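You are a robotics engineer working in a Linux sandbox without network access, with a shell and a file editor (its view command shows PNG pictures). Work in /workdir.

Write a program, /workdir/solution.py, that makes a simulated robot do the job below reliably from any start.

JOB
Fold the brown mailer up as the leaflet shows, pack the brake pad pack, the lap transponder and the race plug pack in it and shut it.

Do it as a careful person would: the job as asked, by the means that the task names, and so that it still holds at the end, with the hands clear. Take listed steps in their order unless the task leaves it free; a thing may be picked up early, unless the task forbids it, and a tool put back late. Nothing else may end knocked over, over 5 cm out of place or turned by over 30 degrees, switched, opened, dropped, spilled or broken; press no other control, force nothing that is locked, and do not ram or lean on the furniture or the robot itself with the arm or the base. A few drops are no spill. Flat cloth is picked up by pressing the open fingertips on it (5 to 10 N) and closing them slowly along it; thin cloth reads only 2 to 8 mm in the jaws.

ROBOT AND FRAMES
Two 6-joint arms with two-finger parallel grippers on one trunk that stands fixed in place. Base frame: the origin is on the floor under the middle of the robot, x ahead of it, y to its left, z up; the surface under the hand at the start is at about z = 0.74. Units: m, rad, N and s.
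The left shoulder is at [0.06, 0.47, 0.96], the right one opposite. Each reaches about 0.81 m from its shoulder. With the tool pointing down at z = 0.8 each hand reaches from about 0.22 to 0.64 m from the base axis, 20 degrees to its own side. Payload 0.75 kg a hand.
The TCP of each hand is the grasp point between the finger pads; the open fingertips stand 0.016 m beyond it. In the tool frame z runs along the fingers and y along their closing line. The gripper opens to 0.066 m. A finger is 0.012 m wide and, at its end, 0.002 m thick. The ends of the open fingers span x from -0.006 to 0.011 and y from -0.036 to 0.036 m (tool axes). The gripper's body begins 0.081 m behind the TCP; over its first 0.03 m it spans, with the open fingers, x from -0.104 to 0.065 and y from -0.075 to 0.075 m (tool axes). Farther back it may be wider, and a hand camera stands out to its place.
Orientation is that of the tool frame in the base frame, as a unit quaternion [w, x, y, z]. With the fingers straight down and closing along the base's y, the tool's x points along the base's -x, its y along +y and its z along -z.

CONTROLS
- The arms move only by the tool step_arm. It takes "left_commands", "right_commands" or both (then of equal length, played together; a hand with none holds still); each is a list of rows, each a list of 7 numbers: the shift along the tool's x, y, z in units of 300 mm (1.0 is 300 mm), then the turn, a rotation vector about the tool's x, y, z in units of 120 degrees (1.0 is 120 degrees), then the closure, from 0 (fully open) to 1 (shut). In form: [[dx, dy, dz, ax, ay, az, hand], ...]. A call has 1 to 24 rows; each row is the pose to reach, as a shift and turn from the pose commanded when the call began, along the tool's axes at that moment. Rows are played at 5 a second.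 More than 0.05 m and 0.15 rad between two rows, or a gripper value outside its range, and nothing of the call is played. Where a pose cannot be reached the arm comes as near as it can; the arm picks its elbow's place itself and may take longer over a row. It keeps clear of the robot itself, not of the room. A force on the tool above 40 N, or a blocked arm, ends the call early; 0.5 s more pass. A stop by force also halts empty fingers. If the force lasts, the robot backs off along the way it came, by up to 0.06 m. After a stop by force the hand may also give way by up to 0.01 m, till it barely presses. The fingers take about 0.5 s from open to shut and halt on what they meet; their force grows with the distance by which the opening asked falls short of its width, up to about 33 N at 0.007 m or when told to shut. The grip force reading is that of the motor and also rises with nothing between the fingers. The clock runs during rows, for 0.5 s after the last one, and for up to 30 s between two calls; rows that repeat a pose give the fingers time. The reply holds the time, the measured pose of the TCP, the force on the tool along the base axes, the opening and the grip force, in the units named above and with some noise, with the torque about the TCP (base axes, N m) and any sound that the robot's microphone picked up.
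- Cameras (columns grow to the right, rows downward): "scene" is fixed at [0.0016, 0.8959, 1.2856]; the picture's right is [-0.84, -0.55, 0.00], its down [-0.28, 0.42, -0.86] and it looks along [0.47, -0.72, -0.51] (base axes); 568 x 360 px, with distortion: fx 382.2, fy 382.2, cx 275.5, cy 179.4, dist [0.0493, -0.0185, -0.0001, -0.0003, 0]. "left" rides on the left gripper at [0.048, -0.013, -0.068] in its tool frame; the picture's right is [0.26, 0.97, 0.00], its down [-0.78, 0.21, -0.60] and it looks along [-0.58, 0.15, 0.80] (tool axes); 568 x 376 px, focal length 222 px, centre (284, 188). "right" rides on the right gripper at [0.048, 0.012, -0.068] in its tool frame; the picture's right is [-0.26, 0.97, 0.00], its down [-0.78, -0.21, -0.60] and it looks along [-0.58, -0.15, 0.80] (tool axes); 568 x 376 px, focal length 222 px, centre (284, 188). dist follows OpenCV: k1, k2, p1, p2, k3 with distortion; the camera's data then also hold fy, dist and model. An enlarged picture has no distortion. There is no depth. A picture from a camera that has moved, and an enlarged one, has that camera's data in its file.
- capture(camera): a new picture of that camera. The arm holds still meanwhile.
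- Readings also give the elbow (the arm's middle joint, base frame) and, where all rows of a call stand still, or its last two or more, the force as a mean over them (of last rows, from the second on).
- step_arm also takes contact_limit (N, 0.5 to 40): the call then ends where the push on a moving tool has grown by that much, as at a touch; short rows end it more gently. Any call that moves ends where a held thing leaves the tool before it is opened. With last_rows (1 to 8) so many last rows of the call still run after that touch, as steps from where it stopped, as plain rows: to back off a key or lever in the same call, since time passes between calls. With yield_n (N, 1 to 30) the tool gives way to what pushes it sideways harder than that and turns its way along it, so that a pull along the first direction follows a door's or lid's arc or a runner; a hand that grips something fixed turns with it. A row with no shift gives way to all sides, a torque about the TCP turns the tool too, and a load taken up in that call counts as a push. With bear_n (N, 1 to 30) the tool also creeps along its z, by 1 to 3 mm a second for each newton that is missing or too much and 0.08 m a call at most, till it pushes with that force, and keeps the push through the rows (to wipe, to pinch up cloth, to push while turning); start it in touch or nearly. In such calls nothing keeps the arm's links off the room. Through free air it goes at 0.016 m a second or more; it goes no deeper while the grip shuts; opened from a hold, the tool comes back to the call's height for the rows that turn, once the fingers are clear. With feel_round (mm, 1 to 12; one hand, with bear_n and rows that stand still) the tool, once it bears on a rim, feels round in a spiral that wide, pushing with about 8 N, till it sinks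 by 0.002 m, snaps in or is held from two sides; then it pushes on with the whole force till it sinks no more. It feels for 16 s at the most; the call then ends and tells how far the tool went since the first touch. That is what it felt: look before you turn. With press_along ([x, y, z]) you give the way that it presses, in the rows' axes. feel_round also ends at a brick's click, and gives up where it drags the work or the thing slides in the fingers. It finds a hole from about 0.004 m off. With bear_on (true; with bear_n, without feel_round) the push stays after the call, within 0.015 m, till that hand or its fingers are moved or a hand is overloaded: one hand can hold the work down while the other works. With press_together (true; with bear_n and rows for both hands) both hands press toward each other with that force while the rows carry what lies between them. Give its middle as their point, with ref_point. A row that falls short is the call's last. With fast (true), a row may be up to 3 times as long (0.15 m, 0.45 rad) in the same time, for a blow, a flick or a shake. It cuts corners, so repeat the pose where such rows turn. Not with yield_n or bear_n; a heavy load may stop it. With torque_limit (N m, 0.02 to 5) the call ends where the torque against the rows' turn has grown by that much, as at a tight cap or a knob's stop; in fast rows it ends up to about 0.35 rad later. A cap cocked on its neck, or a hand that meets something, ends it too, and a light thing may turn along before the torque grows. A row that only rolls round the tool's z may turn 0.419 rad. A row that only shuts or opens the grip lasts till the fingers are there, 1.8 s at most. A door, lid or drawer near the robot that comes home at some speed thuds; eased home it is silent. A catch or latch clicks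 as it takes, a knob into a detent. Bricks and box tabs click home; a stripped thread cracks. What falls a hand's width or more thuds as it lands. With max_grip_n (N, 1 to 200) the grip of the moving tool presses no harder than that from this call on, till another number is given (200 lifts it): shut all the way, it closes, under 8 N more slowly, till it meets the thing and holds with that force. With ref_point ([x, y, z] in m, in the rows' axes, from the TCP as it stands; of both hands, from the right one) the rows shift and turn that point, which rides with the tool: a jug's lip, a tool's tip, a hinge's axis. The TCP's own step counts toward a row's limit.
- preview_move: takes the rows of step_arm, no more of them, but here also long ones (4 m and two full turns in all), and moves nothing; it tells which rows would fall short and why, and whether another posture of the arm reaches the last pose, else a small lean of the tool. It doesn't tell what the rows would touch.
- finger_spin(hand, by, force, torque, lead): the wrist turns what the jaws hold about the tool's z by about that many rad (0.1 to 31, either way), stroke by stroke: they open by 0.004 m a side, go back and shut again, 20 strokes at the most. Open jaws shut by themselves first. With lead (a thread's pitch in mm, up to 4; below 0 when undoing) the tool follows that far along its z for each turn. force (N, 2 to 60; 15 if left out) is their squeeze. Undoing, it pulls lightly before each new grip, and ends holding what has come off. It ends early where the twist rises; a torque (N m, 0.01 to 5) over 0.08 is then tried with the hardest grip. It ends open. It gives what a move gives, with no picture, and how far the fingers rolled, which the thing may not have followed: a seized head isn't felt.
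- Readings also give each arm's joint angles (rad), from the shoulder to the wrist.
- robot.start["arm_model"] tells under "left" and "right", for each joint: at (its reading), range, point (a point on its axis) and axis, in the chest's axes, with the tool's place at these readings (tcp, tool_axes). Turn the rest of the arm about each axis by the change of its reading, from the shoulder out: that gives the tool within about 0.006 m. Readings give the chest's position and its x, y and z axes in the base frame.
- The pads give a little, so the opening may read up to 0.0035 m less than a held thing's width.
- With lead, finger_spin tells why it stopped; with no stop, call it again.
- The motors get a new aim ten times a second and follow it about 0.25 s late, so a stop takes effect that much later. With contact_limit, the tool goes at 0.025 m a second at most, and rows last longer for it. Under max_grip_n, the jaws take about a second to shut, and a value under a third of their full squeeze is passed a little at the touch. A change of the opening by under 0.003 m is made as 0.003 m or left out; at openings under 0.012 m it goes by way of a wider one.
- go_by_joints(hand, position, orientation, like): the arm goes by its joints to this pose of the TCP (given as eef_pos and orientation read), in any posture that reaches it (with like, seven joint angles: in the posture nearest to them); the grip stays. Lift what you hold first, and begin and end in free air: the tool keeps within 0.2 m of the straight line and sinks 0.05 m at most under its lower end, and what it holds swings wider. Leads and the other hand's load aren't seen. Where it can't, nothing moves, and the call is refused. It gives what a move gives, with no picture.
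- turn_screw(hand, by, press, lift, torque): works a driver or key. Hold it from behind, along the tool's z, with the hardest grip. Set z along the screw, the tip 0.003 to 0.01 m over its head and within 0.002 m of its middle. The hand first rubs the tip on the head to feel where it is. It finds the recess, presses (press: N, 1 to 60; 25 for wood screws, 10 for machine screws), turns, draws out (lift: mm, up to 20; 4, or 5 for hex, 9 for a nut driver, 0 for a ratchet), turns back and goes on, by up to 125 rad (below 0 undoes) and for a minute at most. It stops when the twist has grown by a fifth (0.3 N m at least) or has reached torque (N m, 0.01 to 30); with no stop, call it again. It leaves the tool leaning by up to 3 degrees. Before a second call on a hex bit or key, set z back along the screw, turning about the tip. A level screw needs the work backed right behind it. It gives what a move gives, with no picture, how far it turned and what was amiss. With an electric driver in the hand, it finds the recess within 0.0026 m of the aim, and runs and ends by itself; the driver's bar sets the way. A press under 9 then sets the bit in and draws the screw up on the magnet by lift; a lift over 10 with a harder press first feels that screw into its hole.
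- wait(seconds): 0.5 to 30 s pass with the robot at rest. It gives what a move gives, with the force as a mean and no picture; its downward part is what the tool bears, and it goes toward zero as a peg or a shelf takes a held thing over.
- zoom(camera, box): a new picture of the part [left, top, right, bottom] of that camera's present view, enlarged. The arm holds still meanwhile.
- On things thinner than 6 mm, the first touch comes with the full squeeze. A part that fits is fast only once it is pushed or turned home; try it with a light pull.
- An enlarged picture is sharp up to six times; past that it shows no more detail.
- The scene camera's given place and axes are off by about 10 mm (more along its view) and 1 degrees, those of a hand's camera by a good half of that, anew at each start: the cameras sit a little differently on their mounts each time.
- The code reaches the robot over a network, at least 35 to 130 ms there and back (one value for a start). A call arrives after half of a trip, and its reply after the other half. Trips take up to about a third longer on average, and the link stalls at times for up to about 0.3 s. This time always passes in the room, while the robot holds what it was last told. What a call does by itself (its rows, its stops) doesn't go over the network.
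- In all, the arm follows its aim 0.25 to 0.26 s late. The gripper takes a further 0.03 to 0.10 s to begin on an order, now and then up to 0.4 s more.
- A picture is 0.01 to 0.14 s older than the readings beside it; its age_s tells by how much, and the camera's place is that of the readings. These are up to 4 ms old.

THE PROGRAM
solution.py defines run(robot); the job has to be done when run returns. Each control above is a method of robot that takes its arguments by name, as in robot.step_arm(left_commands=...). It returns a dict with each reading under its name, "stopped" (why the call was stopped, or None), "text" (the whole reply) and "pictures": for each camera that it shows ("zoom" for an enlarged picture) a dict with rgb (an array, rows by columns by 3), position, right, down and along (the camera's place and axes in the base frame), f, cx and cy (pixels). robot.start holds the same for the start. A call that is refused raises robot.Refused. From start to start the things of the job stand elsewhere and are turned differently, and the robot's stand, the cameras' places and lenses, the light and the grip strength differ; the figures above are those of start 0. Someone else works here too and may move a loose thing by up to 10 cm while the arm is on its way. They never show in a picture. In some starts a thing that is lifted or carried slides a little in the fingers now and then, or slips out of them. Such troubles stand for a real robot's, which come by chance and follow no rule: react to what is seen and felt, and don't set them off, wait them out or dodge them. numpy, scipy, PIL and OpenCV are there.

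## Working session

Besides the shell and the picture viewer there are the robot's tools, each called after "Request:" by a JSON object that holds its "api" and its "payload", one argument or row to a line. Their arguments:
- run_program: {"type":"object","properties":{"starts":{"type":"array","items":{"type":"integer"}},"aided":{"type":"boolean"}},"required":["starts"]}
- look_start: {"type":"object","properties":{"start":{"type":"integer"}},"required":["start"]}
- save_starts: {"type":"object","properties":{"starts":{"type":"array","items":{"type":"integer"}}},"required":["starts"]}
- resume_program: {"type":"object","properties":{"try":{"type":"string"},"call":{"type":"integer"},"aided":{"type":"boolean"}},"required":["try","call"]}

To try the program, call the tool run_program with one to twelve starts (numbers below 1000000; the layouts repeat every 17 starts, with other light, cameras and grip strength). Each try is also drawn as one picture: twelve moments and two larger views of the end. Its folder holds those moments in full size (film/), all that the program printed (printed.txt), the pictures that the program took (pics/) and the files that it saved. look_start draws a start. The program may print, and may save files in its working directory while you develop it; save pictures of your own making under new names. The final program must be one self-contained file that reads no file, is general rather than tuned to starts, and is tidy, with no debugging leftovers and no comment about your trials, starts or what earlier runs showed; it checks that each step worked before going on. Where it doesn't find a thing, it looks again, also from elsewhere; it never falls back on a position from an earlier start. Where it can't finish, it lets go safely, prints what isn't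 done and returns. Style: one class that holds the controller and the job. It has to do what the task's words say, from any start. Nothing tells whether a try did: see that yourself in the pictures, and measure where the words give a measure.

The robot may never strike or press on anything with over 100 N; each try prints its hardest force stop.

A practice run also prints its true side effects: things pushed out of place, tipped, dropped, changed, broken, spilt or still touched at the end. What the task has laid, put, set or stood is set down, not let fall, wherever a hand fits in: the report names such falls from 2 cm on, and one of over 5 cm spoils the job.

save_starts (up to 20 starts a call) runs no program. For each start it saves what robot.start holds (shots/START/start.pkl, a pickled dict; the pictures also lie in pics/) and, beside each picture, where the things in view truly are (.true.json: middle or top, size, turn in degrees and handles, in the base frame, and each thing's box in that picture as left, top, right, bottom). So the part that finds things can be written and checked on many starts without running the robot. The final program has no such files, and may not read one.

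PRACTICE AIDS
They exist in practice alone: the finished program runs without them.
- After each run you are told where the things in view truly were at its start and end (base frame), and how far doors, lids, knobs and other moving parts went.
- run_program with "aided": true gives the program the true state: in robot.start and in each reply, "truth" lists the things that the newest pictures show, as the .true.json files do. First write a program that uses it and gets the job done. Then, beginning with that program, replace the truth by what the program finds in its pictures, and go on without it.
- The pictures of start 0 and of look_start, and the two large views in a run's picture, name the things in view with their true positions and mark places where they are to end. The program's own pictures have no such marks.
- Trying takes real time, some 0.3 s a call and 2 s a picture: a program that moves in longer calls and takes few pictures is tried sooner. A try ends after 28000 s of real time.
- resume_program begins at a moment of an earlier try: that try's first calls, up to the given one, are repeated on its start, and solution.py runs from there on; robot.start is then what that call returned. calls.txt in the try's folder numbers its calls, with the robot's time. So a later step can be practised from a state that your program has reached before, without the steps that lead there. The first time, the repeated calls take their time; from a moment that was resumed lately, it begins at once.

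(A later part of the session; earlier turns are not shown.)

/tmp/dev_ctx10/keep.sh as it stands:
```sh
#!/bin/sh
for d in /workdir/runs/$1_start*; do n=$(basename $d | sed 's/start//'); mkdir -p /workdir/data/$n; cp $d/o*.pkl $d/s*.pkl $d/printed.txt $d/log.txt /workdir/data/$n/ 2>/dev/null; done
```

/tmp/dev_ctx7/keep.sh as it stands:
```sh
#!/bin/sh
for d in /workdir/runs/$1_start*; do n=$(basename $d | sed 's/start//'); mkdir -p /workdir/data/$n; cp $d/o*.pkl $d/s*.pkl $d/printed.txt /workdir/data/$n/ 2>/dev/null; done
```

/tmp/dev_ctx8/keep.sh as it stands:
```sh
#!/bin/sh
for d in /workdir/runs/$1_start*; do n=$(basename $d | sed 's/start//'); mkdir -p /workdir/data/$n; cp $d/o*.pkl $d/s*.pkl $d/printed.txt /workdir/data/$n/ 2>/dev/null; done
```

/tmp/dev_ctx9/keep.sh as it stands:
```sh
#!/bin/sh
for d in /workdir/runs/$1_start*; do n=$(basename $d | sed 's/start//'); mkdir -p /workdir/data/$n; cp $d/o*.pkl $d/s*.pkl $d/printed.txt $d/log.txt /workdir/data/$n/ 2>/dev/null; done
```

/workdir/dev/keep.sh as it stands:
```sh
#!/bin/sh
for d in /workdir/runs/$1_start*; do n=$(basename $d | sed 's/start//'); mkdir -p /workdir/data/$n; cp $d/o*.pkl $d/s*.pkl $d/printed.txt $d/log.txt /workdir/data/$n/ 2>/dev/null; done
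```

```bash
cd /workdir && ls && ls dev && wc -l dev/p*.py && sh dev/keep.sh 068; ls data | tail -5; tail -80 data/068_110/log.txt | cut -c1-260
```

```text
data
dev
pics
runs
shots
solution.py
start0
tools_mont.py
ba0.py
base0.py
base1.py
build.py
cal0.py
col0.py
dry.py
e1.py
e10.py
e11.py
e12.py
e13.py
e14.py
e15.py
e16.py
e2.py
e3.py
e4.py
e5.py
e6.py
e7.py
e8.py
e9.py
ed.py
f1.py
f2.py
f3.py
final.py
fing0.py
g1.py
g2.py
g3.py
g4.py
g5.py
g6.py
g7.py
g8.py
g9.py
geo.py
h1.py
h2.py
h3.py
id0.py
id1.py
keep.sh
kin.py
leaf0.py
lib.py
lint.py
obs.py
old
opt.py
ov.py
p0_head.py
p1_arm.py
p2_see.py
p3_a_observe.py
p3_start.py
p4_moves.py
p5_things.py
p6_fold.py
p7_job.py
p9_dev.py
pics.py
range.py
t_items.py
t_notice.py
t_obs.py
t_regrasp.py
t_slide.py
t_slide2.py
t_things.py
v_things.py
vis0.py
   359 dev/p0_head.py
   220 dev/p1_arm.py
   225 dev/p2_see.py
   143 dev/p3_a_observe.py
   160 dev/p3_start.py
   181 dev/p4_moves.py
   310 dev/p5_things.py
   432 dev/p6_fold.py
    63 dev/p7_job.py
    70 dev/p9_dev.py
    10 dev/pics.py
  2173 total
065_114
065_116
065_117
067_110
068_110
pick brake pad pack left 0.88 [-0.002 -0.001 -0.027]
   lifted #340 l [-300.2  138.7   24.1]/[-0.5 -1.5 -3.4] g49.2 F[ 6.  9. -8.]
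DROP brake pad pack [-27.  -7.  99.]
SLIPPED brake pad pack 343 [-29.  -3.  98.]
   locate brake pad pack 0.82 [0.366 0.032 0.033] (0.075, 0.05, 0.017)
pick brake pad pack left 0.85 [ 0.   -0.    0.01]
   lifted #361 l [-33.2  -6.9  25.5]/[-1.3 -0.3 -4.8] g51.0 F[ 1.  0. -8.]
   in hand 0.78 [0.005 0.001 1.583]
   down #370 l [-38.7   0.   14.8]/[-0.2 -0.9 -0.8] g51.0 F[ 2. -0.  2.]
    packed brake [-40.   2.  11.] 268 t0;
   locate brake pad pack 0.79 [0.378 0.039 0.015] (0.075, 0.05, 0.017)
[obs t=670 #381] q0.88 moved [ 0. -1.  0.]  | 
pick lap transponder right 0.81 [-0.001 -0.     0.009]
   lifted #389 r [303.9 227.3  24.8]/[ 0.4 -0.5 -3.7] g41.6 F[-0.  2. -8.]
DROP lap transponder [ 76. -10. 100.]
SLIPPED lap transponder 392 [ 80. -13.  98.]
   locate lap transponder 0.63 [ 0.359 -0.052  0.057] (0.058, 0.018, 0.042)
pick lap transponder right 0.84 [ 0.002 -0.    -0.014]
   lifted #409 r [51.8 -6.9 37. ]/[ 1.5 -0.7 -2.3] g17.6 F[ 2.  1. -6.]
   in hand 0.84 [-0.006 -0.     1.627]
   down #418 r [43.6  6.1 18.2]/[-1.4 -1.  -0.1] g17.6 F[-2.  1.  4.]
    packed brake [-41.   2.  11.] 268 t0; lap t [44. -0. 24.] -91 t90;
   locate lap transponder 0.58 [ 0.376 -0.046  3.198] (0.058, 0.018, 0.042)
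[obs t=747 #429] q0.89 moved [ 0. -0.  0.] LBE=97(90) LI=93(98) | 
pick race plug pack right 0.84 [-0.001  0.001 -0.001]
   lifted #436 r [345.5  43.1  31.6]/[-0.3 -0.3 -0.9] g23.2 F[ 0.  2. -6.]
DROP race plug pack [ 25.  -5. 100.]
SLIPPED race plug pack 439 [28. -9. 97.]
   locate race plug pack 0.55 [ 0.367 -0.015 -0.003] (0.085, 0.024, 0.022)
pick race plug pack right 0.57 [-0.    -0.001  0.024]
   lifted #458 r [16.5 -4.7 32.1]/[ 2.1  2.1 -3.2] g0.0 F[-1.  0. -6.]
   locate race plug pack 0 None (0.085, 0.024, 0.022)
   locate race plug pack 0.54 [ 0.37  -0.005  0.033] (0.085, 0.022, 0.024)
pick race plug pack right 0.58 [0.001 0.    0.01 ]
   lifted #479 r [ 4.6 -1.4 33.5]/[ 2.   0.6 -3.8] g21.2 F[-0. -1. -8.]
   in hand 0.69 [ 0.003 -0.     1.569]
   down #488 r [ 2.1  2.2 17.8]/[-1.9 -0.5  1.5] g21.2 F[11. -6.  4.]
    packed brake [-47.   6.  11.] 268 t0; lap t [49.  0. 12.] 268 t180; race  [ 2.  1. 15.] 88 t90;
   locate race plug pack 0.59 [ 0.377 -0.003 -0.006] (0.085, 0.024, 0.022)
[obs t=859 #499] q0.91 moved [ 4.  8. -0.] LBE=96(90) LT=77(81) LI=93(98) | 
[obs t=890 #511] q0.91 moved [ 3. -0.  1.] lid=4 LBE=96(90) LT=72(81) LI=97 LW=48 RW=51 | 
[wings over t=910 #515] l [-51.  54. 124.]/[-5.3  8.4  1.5] r [ 51.  54. 125.]/[5.3 7.7 1.6]
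[obs t=917 #521] q0.94 moved [ 4. -1.  0.] lid=5 tuck=-1 LFE=95(90) LBE=96(90) LT=68(81) LW=92 RW=93 | 
[obs t=926 #526] q0.89 moved [-1. -0. -0.] lid=5 tuck=-0 LFE=98 LT=67(81) | l [-88. -24.  62.]/[-0.9 -1.9 -2.4]
[105 t=942 #530] l [-90. -23.  61.]/[-2.4 -1.4 -3.1]
[obs t=948 #536] q0.88 moved [ 1. -0.  1.] lid=1 tuck=56 LBE=102(90) LT=68(81) RW=95(92) | l [-90. -23.  61.]/[-2.6 -1.5 -3.3]
[lid 62 t=964 #541] l [-90. -23.  61.]/[-2.7 -1.4 -3.4] r [ 13. -24. 104.]/[ 1.   0.8 -1.7]
[obs t=968 #546] q0.86 moved [0. 0. 0.] lid=33 tuck=58(56) LBE=102(90) LT=67(81) | l [-90. -23.  61.]/[-2.5 -1.4 -3.4]
[62 t=980 #549] l [-90. -24.  61.]/[-2.5 -1.4 -3.6] r [  3. -29.  86.]/[-0.3 -0.1 -1.1]
   pressed #552 r [  2.9 -40.3  79.6]/[-0.5  5.5 13.2] g47.4 F[12. -7. 20.]
[obs t=995 #556] q0.91 moved [-1.  1.  0.] lid=84(79) tuck=84(98) LFE=103 LBE=107(90) LT=63(81) LW=95(91) | l [-90. -23.  60.]/[-2.7 -1.3 -4. ]
AGAIN tuck_in right
[62 t=1010 #559] l [-90. -22.  59.]/[-3.7 -1.3 -5. ] r [  7. -20.  95.]/[3.7 8.6 7.7]
   pressed #562 r [  5.2 -38.5  78.3]/[ 1.8  7.2 11.9] g48.4 F[12. -7. 18.]
[obs t=1025 #566] q0.89 moved [-25. -13. -14.] lid=79 tuck=74(100) LT=59(81) | l [-98. -31.  40.]/[-11.6 -10.5 -24.1]
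AGAIN tuck_in right
[obs t=1034 #573] q0.87 moved [ 0. -2. -0.] lid=89(77) tuck=77(100) LT=60(81) | l [-197.  -47.  164.]/[-1.6 -2.  -6.4]
[obs t=1044 #579] q0.95 moved [0. 0. 0.] lid=77 tuck=96(100) LT=63(81) LI=105(98) | l [-87. -24.  63.]/[ 0.2 -1.7 -1.2]
[62 t=1058 #582] l [-87. -24.  63.]/[-0.1 -1.7 -1.3] r [  6. -19.  94.]/[2.9 9.5 7.2]
   pressed #585 r [  3.8 -34.6  78.3]/[ 0.4 11.1 11.9] g47.6 F[17. -4. 21.]
[obs t=1073 #589] q0.92 moved [-21.  -2. -12.] ERR[-0.3  1.8  0.4] front=85(90) lid=81(77) tuck=71(100) LBE=108 LT=56(81) LI=104(98) | l [-88. -23.  62.]/[-1.3 -0.9 -1.9]
Traceback (most recent call last):
  File "solution.py", line 2087, in work
    step()
    ~~~~^^
  File "solution.py", line 2023, in shut
    self.until(self.is_shut, self.tuck_in, "right")
    ~~~~~~~~~~^^^^^^^^^^^^^^^^^^^^^^^^^^^^^^^^^^^^^
  File "solution.py", line 1119, in until
    raise Stuck("the step '%s' did not work" % step.__name__.replace("_", " "))
<run_path>.Stuck: the step 'tuck in' did not work

Stopped: the step 'tuck in' did not work. Not done: shutting the lid.
```

```bash
cd /workdir && cat dev/p0_head.py dev/p7_job.py
```

```text
"""Folds a roll-end mailer from its flat blank, packs three things in it and shuts it.

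Lengths are in metres and angles in degrees unless a name says otherwise. Places on the mailer are
given in millimetres in its own frame: u along the floor panel to the right, v towards the lid and
w up from the table.
"""
import re
from contextlib import suppress
from functools import cache, partial
from itertools import product

import cv2
import numpy as np
from scipy.ndimage import map_coordinates
from scipy.optimize import minimize
from scipy.spatial.transform import Rotation

HANDS = ("left", "right")
SIDE = {"left": -1, "right": 1}
OTHER = {"left": "right", "right": "left"}
WINGS = ("left wing", "right wing")
TABLE = 0.74
UP = np.array([0.0, 0, 1])
HOLD = 25.0
ASTRAY = 0.013
PARK = (195, -45, 170), (22, 8, 12)
ASIDE = (235, -10, 130)
LOADING = (290, -30, 100)
BENCH = np.array([0.375, 0.0, -np.pi / 2])
BOX_PLACE = np.array([0.368, 0.0, -np.pi / 2])
PLATFORM = 0.185, 0.845
CELL = 0.004
GRID = np.stack(np.meshgrid(np.arange(0.1, 0.96, CELL), np.arange(-0.72, 0.72, CELL), [TABLE], indexing="ij"), -1)[:, :, 0]
TABLE_TINT = np.array([0.755, 1, 1.02])

# The part of the table that the blank and the hands sweep while folding, and where the blank can be pressed to slide it.
WORK_AREA = np.array([(a * u, v) for a in (-1, 1)
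                      for u, v in ((140, -125), (235, -100), (262, -35), (262, 35), (195, 200), (75, 275))]) / 1000
PRESS_POINTS = np.array([(a * u, v) for a in (-1, 1)
                         for u, v in ((185, 0), (185, -28), (185, 28), (118, 0), (110, -80), (50, -88),
                                      (110, 80), (104, 175), (45, 245), (40, 0), (20, 80))]) / 1000
BLANK_MIDDLE = np.array([0, 0.079])

# Poses to look from, for the left hand: place, azimuth, tilt and roll.
WIDE_LOOKS = ((0.31, 0.36, 0.96, 0, 0, 0), (0.41, 0.35, 0.95, 5, 24, 0), (0.45, 0.14, 0.93, 25, 25, 0),
              (0.37, 0.17, 0.85, 90, 30, 0), (0.3, 0.12, 0.92, 50, 5, 0))
CLOSE_LOOKS = ((0.3, 0.12, 0.92, 50, 5, 0), (0.29, 0.12, 0.84, 20, 20, 0), (0.37, 0.12, 0.85, 90, 35, 90),
               (0.37, 0.17, 0.83, 90, 30, 0), (0.47, 0.15, 0.86, 100, 20, 0), (0.37, 0.15, 0.88, 60, 10, 70))
SEARCH_LOOKS = ((0.42, 0.33, 12), (0.3, 0.4, 0), (0.52, 0.3, 12), (0.5, 0.5, 12))

# How the ears are pushed: their side of the floor, the fingertip's heights and the tool's slants along the way.
EAR_PUSH = {"front": (-1, (16, 14, 12), ((48, -10, -22), (32, 4, -53), (28, -13, -78))),
            "back": (1, (23, 15, 12), ((52, -14, 235), (45, 1, 265), (44, 20, 288)))}

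# The things to pack: length, width and height.
BRAKE, TRANSPONDER, PLUG = "brake pad pack", "lap transponder", "race plug pack"
THINGS = {BRAKE: (0.075, 0.05, 0.017), TRANSPONDER: (0.058, 0.042, 0.018), PLUG: (0.085, 0.024, 0.022)}
# Where along the floor each thing goes, and how far the fingers slant towards the side wall to get it there.
LAYOUT = {BRAKE: (-41, -15), TRANSPONDER: (45, 15), PLUG: (4, 0)}

# The arm: shoulder places, links, joint ranges and how the soft joints behave.
SHOULDER = {"left": np.array([0.06, 0.47, 0.9599]), "right": np.array([0.06, -0.47, 0.9599])}
JOINT_SIGN = {"left": np.array([-1.0, 1, 1, -1, 1, -1]), "right": np.ones(6)}
UPPER_ARM, FOREARM, HAND = np.array([0.0595, 0, 0.3]), 0.3, 0.1997
JOINT_LOW = np.array([-3.02, -1.78, 0.1, -3.0, -1.78, -3.8])
JOINT_HIGH = np.array([3.02, 1.19, 3.07, 3.0, 2.16, 3.8])
ROLL_STOP = 3.02
ELBOW_UP = np.array([0, 0.3, 1.5, 0, 1.2, 0])
STIFFNESS = np.array([77.0, 300, 340, 65, 150, 20])
DEAD_BAND = np.array([0.0022, 0.0117, 0.0068, 0.0015, 0.004, 0.0015])
SAG = np.array([0, 0.0026, 0.0026, 0.01, 0.008, 0])
TIP = np.array([0.003, 0, 0.016])
FULL_OPEN = 0.066
BODY = np.array([(x, y, z) for xs, half, zs in (((-24, 26), 75, (-81, -108)), ((-104,), 23, (-81, -125)),
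                                                ((65,), 26, (-65, -90)), ((-20, 22), 65, (-60,)))
                 for x in xs for y in (-half, half) for z in zs]) / 1000 - TIP

# The hand cameras on their mounts, in the tool frame.
MOUNT = {
    "left": (np.array([0.04717, -0.01239, -0.06812]),
             np.array([[0.2564, -0.7755, -0.577], [0.9666, 0.2055, 0.1532], [0, -0.597, 0.8022]])),
    "right": (np.array([0.04877, 0.01252, -0.06889]),
              np.array([[-0.2564, -0.7755, -0.577], [0.9666, -0.2055, -0.1532], [0, -0.597, 0.8022]])),
}

# The right half of the blank: for each panel its parent, hinge point, hinge axis and outline.
CARD = 2.8
PANELS = {
    "floor": (None, (0, 0), (1, 0), [(-88.3, -54.1), (88.3, -54.1), (88.3, 54.1), (-88.3, 54.1)]),
    "front": ("floor", (0, -54.1), (-1, 0),
              [(-85, -112.8), (-10.6, -112.8), (-9.2, -107.4), (-5.3, -103.5), (0, -102.1), (5.3, -103.5),
               (9.2, -107.4), (10.6, -112.8), (85, -112.8), (85, -54.1), (-85, -54.1)]),
    "back": ("floor", (0, 54.1), (1, 0), [(-85, 54.1), (85, 54.1), (85, 113), (-85, 113)]),
    "lid": ("back", (0, 113), (1, 0), [(-77.3, 113), (77.3, 113), (77.3, 217.3), (-77.3, 217.3)]),
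    "tuck": ("lid", (0, 217.3), (1, 0),
             [(72.4, 217.3), (72.4, 250.5), (70.9, 258.2), (66.5, 264.7), (60, 269.1), (52.4, 270.6), (-52.4, 270.6),
              (-60, 269.1), (-66.5, 264.7), (-70.9, 258.2), (-72.4, 250.5), (-72.4, 217.3)]),
}
SIDE_PANELS = {
    "front ear": ("front", 85, [(85, -110.8), (109.5, -109.2), (134.5, -95), (134.5, -60.4), (131.4, -57.2), (85, -57.2)]),
    "back ear": ("back", 85, [(85, 57.2), (131.4, 57.2), (134.5, 60.4), (134.5, 95), (109.5, 109.2), (85, 110.8)]),
    "outer": ("floor", 88.3, [(88.3, -55.4), (147.4, -55.4), (147.4, 55.4), (88.3, 55.4)]),
    "top": ("outer", 147.4, [(147.4, -51.1), (154, -51.1), (154, 51.1), (147.4, 51.1)]),
    "inner": ("top", 154, [(154, -51.1), (210.5, -48.3), (210.5, 48.3), (154, 51.1)]),
    "wing": ("lid", 77.3, [(77.3, 115), (82, 115.7), (92.9, 120.1), (103, 127.6), (115.2, 141.3), (126.9, 159.6),
                           (126.9, 193.6), (77.3, 211)]),
}
for _side, _word in ((-1, "left "), (1, "right ")):
    for _name, (_parent, _u, _outline) in SIDE_PANELS.items():
        PANELS[_word + _name] = (_word + _parent if _parent in SIDE_PANELS else _parent, (_side * _u, 0), (0, -_side),
                                 [(_side * u, v) for u, v in _outline][::_side])
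SLOTS = [[(a * u, b * v) for u, v in ((79.2, 17), (79.2, 39.5), (83.8, 39.5), (83.8, 17))][::a * b]
         for a in (-1, 1) for b in (-1, 1)]


def rx(a):
    c, s = np.cos(a), np.sin(a)
    return np.array([[1.0, 0, 0], [0, c, -s], [0, s, c]])


def ry(a):
    c, s = np.cos(a), np.sin(a)
    return np.array([[c, 0, s], [0, 1.0, 0], [-s, 0, c]])


def rz(a):
    c, s = np.cos(a), np.sin(a)
    return np.array([[c, -s, 0], [s, c, 0], [0, 0, 1.0]])


def turn(vector):
    return cv2.Rodrigues(np.array(vector, float))[0]


def turn_vector(matrix):
    return Rotation.from_matrix(matrix).as_rotvec()


def unit(vector):
    vector = np.asarray(vector, float)
    return vector / np.linalg.norm(vector, axis=-1, keepdims=True)


def wrap(angle):
    return (angle + np.pi) % (2 * np.pi) - np.pi


def lean(towards, tilt, roll=0.0):
    """Tool axes with the fingers tilted from straight down towards an azimuth, then rolled."""
    return rz(np.radians(towards)) @ ry(np.radians(180 - tilt)) @ rz(np.radians(roll))


def chain(hand, q):
    """The TCP, the tool axes and each joint's point and axis at these joint angles."""
    r0 = rz(q[0])
    r1 = r0 @ ry(q[1])
    r2 = r1 @ ry(q[2])
    r3 = r2 @ rz(q[3])
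    r4 = r3 @ ry(q[4])
    axes = r4 @ rz(q[5])
    elbow = SHOULDER[hand] + r1 @ UPPER_ARM
    wrist = elbow + r2[:, 2] * FOREARM
    points = np.array([SHOULDER[hand], SHOULDER[hand], elbow, wrist, wrist, wrist])
    hinges = np.array([r0[:, 2], r0[:, 1], r0[:, 1], r2[:, 2], r3[:, 1], r4[:, 2]])
    return wrist + axes[:, 2] * HAND, axes, points, hinges


def weight_torque(hand, q):
    """The torque of the arm's own weight on each joint."""
    tcp, _, points, hinges = chain(hand, q)
    middles = [(points[1] + points[2]) / 2, (points[2] + points[3]) / 2, 0.55 * points[3] + 0.45 * tcp]
    torque = np.zeros(6)
    for middle, weight, joints in zip(middles, (7.8, 5.9, 7.8), (2, 3, 6)):
        arm = middle - points[:joints]
        torque[:joints] += weight * (arm[:, 0] * hinges[:joints, 1] - arm[:, 1] * hinges[:joints, 0])
    return torque


def solve_joints(hand, tcp, axes, near):
    """The joint angles nearest to `near` that reach this pose, or None."""
    w = tcp - axes[:, 2] * HAND - SHOULDER[hand]
    reach, upper = np.hypot(w[0], w[1]), np.linalg.norm(UPPER_ARM)
    crank = np.arctan2(UPPER_ARM[0], UPPER_ARM[2])
    cosine = (reach ** 2 + w[2] ** 2 - upper ** 2 - FOREARM ** 2) / (2 * upper * FOREARM)
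    if abs(cosine) > 0.995:
        return None
    bend = np.arccos(cosine)
    q0, q2 = np.arctan2(w[1], w[0]), bend + crank
    q1 = np.arctan2(reach, w[2]) - np.arctan2(FOREARM * np.sin(bend), upper + FOREARM * np.cos(bend)) - crank
    m = (rz(q0) @ ry(q1 + q2)).T @ axes
    q3, q4, q5 = np.arctan2(m[1, 2], m[0, 2]), np.arccos(np.clip(m[2, 2], -1, 1)), np.arctan2(m[2, 1], -m[2, 0])
    both = [near + wrap(np.array(q) - near) for q in ((q0, q1, q2, q3, q4, q5), (q0, q1, q2, q3 + np.pi, -q4, q5 + np.pi))]
    return min(both, key=lambda q: np.abs(q - near).sum())


def off_platform(tcp, axes):
    """The nearest pose at which the hand's body keeps out of the robot's own platform."""
    depths = np.add(PLATFORM, 0.003) - (tcp + (BODY + TIP) @ axes.T)[:, ::2]
    ahead, up = depths[(depths > 0).all(1)].max(0, initial=0)
    return tcp + ([ahead, 0, 0] if ahead < up else [0, 0, up]), axes


def panel_frames(angles, base="floor"):
    """For each panel the shift and turn from its place on the flat blank to its folded place, with `base` lying flat."""
    frames = {"floor": (np.zeros(3), np.eye(3))}
    for name, (parent, point, axis, _) in PANELS.items():
        if parent:
            shift, axes = frames[parent]
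            hinge, fold = np.array([*point, CARD / 2]), turn(np.array([*axis, 0]) * np.radians(angles[name]))
            frames[name] = (shift + axes @ (hinge - fold @ hinge), axes @ fold)
    origin, back = frames[base]
    return {name: ((shift - origin) @ back, back.T @ axes) for name, (shift, axes) in frames.items()}


@cache
def blank_map():
    """The number of the panel at each half millimetre of the flat blank; -1 beside it."""
    labels = np.full((1200, 1200), -1, np.int32)
    for number, panel in enumerate(PANELS.values()):
        cv2.fillPoly(labels, [np.int32(np.array(panel[3])[:, ::-1] * 2 + 600)], number)
    return labels


def panel_at(points):
    cells = np.clip(points[..., :2] * 2000 + 600, 0, 1199).astype(int)
    return blank_map()[cells[..., 0], cells[..., 1]]


@cache
def panel_rims(step):
    """Points round each panel and slot of the flat blank, the directions outwards there and the panels' numbers."""
    rows = []
    for number, outline in [*enumerate(panel[3] for panel in PANELS.values()), *((0, slot) for slot in SLOTS)]:
        for a, b in zip(np.array(outline, float), np.roll(outline, -1, 0)):
            count, out = int(np.linalg.norm(b - a) / step + 0.3), unit([b[1] - a[1], a[0] - b[0]])
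            rows += [(*(a + (b - a) * (k + 0.5) / count), CARD, *out, 0, number) for k in range(count)]
    rows = np.array([row for row in rows if not (abs(row[0]) > 210 and 15 < abs(row[1]) < 41)])
    return rows[:, :3] / 1000, rows[:, 3:6], rows[:, 6].astype(int)


def blank_edges(step=5.0):
    """Points along the cut edges of the flat blank's upper face and the directions out of the card there."""
    points, out, _ = panel_rims(step)
    slot = (np.abs(points[:, 0]) < 0.085) & (np.abs(points[:, 1]) < 0.04)
    cut = slot | (panel_at(points + 0.0025 * out) < 0)
    return points[cut], out[cut]


@cache
def card_edges():
    """The rims of both faces of each panel: points, directions outwards, panels, and creases (0 at a cut edge)."""
    points, out, owner = (np.concatenate([part, part]) for part in panel_rims(6.0))
    points[len(points) // 2:, 2] = 0
    beyond = panel_at(points + 0.001 * out)
    crease = np.maximum(owner, beyond) * (beyond >= 0) * (beyond != owner)
    return points + out * ((crease > 0) * (CARD / 2000 - points[:, 2]))[:, None], out, owner, crease


def project(view, points):
    """Pixel places and depths of points in a picture."""
    d = (points - view["at"]) @ view["axes"]
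    depth = d[..., 2]
    x, y = d[..., 0] / np.maximum(depth, 1e-3), d[..., 1] / np.maximum(depth, 1e-3)
    if "dist" in view:
        k1, k2, p1, p2, k3 = view["dist"][:5]
        r2 = np.minimum(x * x + y * y, 1.5)
        gain = 1 + r2 * (k1 + r2 * (k2 + r2 * k3))
        x, y = x * gain + 2 * p1 * x * y + p2 * (r2 + 2 * x * x), y * gain + p1 * (r2 + 2 * y * y) + 2 * p2 * x * y
    return np.stack([view["cx"] + view["f"] * x, view["cy"] + view.get("fy", view["f"]) * y], -1), depth


def paint(mask, view, points):
    """Marks the hull of those points that lie before the camera."""
    pixels, depth = project(view, points)
    if (depth > 0.002).any():
        cv2.fillConvexPoly(mask, cv2.convexHull(np.int32(np.clip(pixels[depth > 0.002], -20000, 20000))), 1)


def sample(image, pixels):
    """Interpolated values of an image; NaN outside it."""
    where = [pixels[..., 1] - 0.5, pixels[..., 0] - 0.5]
    if image.ndim == 2:
        return map_coordinates(image, where, order=1, cval=np.nan)
    return np.stack([map_coordinates(image[..., k], where, order=1, cval=np.nan) for k in range(image.shape[2])], -1)


def unproject(view, pixel, height):
    """The point at this height that a pixel shows, without regard to distortion."""
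    ray = view["axes"] @ [(pixel[0] - view["cx"]) / view["f"], (pixel[1] - view["cy"]) / view["f"], 1]
    return view["at"] + ray * (height - view["at"][2]) / min(ray[2], -1e-3)


def covered(row_sums, pixels):
    """The sum of an image within the hull of some pixels, from its running row sums, and that hull's area."""
    hull = cv2.convexHull(pixels.astype(np.float32))[:, 0].astype(float)
    sides = np.roll(hull, -1, 0) - hull
    rim = hull[:, None] + sides[:, None] * (np.arange(30)[:, None] + 0.5) / 30
    sums = map_coordinates(row_sums, [rim[..., 1] + 0.5, rim[..., 0]], order=1, mode="nearest")
    return sums.mean(1) @ sides[:, 1], rim[..., 0].mean(1) @ sides[:, 1]


def placed(place, points):
    """Points given in a frame that lies at (x, y, yaw) on the table, as x and y of the base frame."""
    return place[:2] + np.asarray(points)[..., :2] @ rz(place[2])[:2, :2].T


def room(distances, points):
    """A distance map's values at points of the table."""
    return map_coordinates(distances, ((np.reshape(points, (-1, 2)) - GRID[0, 0, :2]) / CELL).T, order=1)


def corners(size, place):
    """The eight corners of a thing that lies at (x, y, yaw) on the table."""
    box = np.array([(a, b, c) for a in (-0.5, 0.5) for b in (-0.5, 0.5) for c in (0, 1)]) * size
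    return np.c_[placed(place, box), TABLE + box[:, 2]]


def overlap(area, size, place):
    """How far a thing reaches into a convex area of the table."""
    return max(cv2.pointPolygonTest(area, (x, y), True) for x, y, _ in corners(size, place))


class Stuck(Exception):
    """A step did not work and cannot be made good."""


class Slipped(Exception):
    """A carried thing has left the fingers."""


class Packer:
    def __init__(self, robot):
        self.robot = robot
        self.reading = robot.start
        self.closure = {h: 0.0 for h in HANDS}
        self.error = {h: np.zeros(18) for h in HANDS}
        self.scene_error = np.zeros(6)
        arm = np.r_[0.006, 0.008, 0.008, 0.02, 0.035, 0.035, [0.004] * 3, [0.006] * 3, [0.008] * 3, 0.001, 0.001, 0.003]
        self.belief = np.zeros(45), np.diag(np.r_[1, 1, 1, arm, arm, [0.012] * 3, [0.015] * 3] ** -2.0)
        self.servo = {h: np.r_[DEAD_BAND, SAG] for h in HANDS}
        self.bearing = {h: None for h in HANDS}
        self.servo_log = {h: [] for h in HANDS}
        self.aim = {h: self.likely_aim(h) for h in HANDS}
        self.goal = {h: self.tip(h) for h in HANDS}
        self.push = {h: None for h in HANDS}
        self.adrift = set()
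        self.carried = self.taken_from = None
        self.place = np.zeros(3)
        self.angles = {name: 0.0 for name in PANELS}
        self.base = "floor"
        self.locked = set()
        self.overview = None
        self.things = {}
        self.sizes = dict(THINGS)
        self.fallen = set()
        self.balance = {}
        self.sounds = []
        self.table_rim = self.table_room = self.leaflet_room = None


    # ---------------------------------------------------------------- the job

    def lay_out(self):
        """Slides the blank to where both hands can work on it, clears that place and calibrates closely there."""
        self.begin()
        bench, within = self.choose_bench(), np.array([0.003, 0.008, 0.035])
        for _ in range(3):
            self.slide_to(bench, within)
            self.make_room([self.place])
            self.notice_moves(self.survey(CLOSE_LOOKS))
            self.set_gauge(); print("place", self.place - BENCH, {k[:5]: v.round(3) for k, v in self.things.items()}); self.say("ready")
            if self.lies_at(bench, 2.5 * within) and not self.make_room([self.place]):
                return
        raise Stuck("the blank did not stay in its place")

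    def fold_walls(self):
        hand = "right" if placed(self.place, [0, 0.2])[1] > -0.015 else "left"
        self.until(lambda: self.angles["front"] > 78, self.fold_front, hand)
        self.until(lambda: self.angles["back"] > 76, self.fold_back, OTHER[hand])
        self.slide_to(BENCH + [0.002, 0, 0], (0.0065, 0.015, 0.05))

    def fold_all_ears(self):
        for hand in HANDS[::-1]:
            self.fold_ears(hand)

    def fold_sides(self):
        for hand in HANDS[::-1]:
            self.fold_side(hand)
            self.centre_box(hand)

    def let_go(self):
        """Puts back what is carried, opens the fingers and draws the hands back."""
        if self.carried:
            hand, (tip, axes, q) = self.carried[0], self.taken_from
            with suppress(Stuck, Slipped, self.robot.Refused):
                self.jump(hand, *self.tip(hand))
                self.move(hand, np.r_[self.goal[hand][0][:2], TABLE + 0.105])
                self.jump(hand, tip + 0.1 * UP, axes, q)
                self.move(hand, tip, speed=0.05)
        for hand in HANDS:
            closure = max(1 - (self.reading[hand + "_gripper_width"] + 0.015) / FULL_OPEN, 0.0)
            up = self.tip(hand)[1][2] - UP
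            rows = [[*map(float, up * s), 0, 0, 0, closure] for s in np.clip(np.arange(-3, 7) * 0.03, 0, 1)]
            with suppress(self.robot.Refused):
                self.robot.step_arm(**{hand + "_commands": rows})

    def work(self):
        """Does the steps in their order; where one cannot be finished, lets go and tells what is left."""
        steps = [("laying the blank out", self.lay_out), ("the front and back walls", self.fold_walls),
                 ("the ears", self.fold_all_ears), ("the side walls", self.fold_sides),
                 *(("packing the " + name, partial(self.pack, name)) for name in THINGS),
                 ("the lid's wings", self.fold_wings), ("shutting the lid", self.shut)]
        for number, (_, step) in list(enumerate(steps))[self.__dict__.get("first", 0):]:
            try:
                self.first = number
                step()
            except (Stuck, self.robot.Refused) as reason:
                import traceback; print(traceback.format_exc())
                self.let_go()
                print("Stopped: %s. Not done: %s." % (reason, "; ".join(name for name, _ in steps[number:])))
                return
        print("The mailer is folded, packed and shut.")
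```

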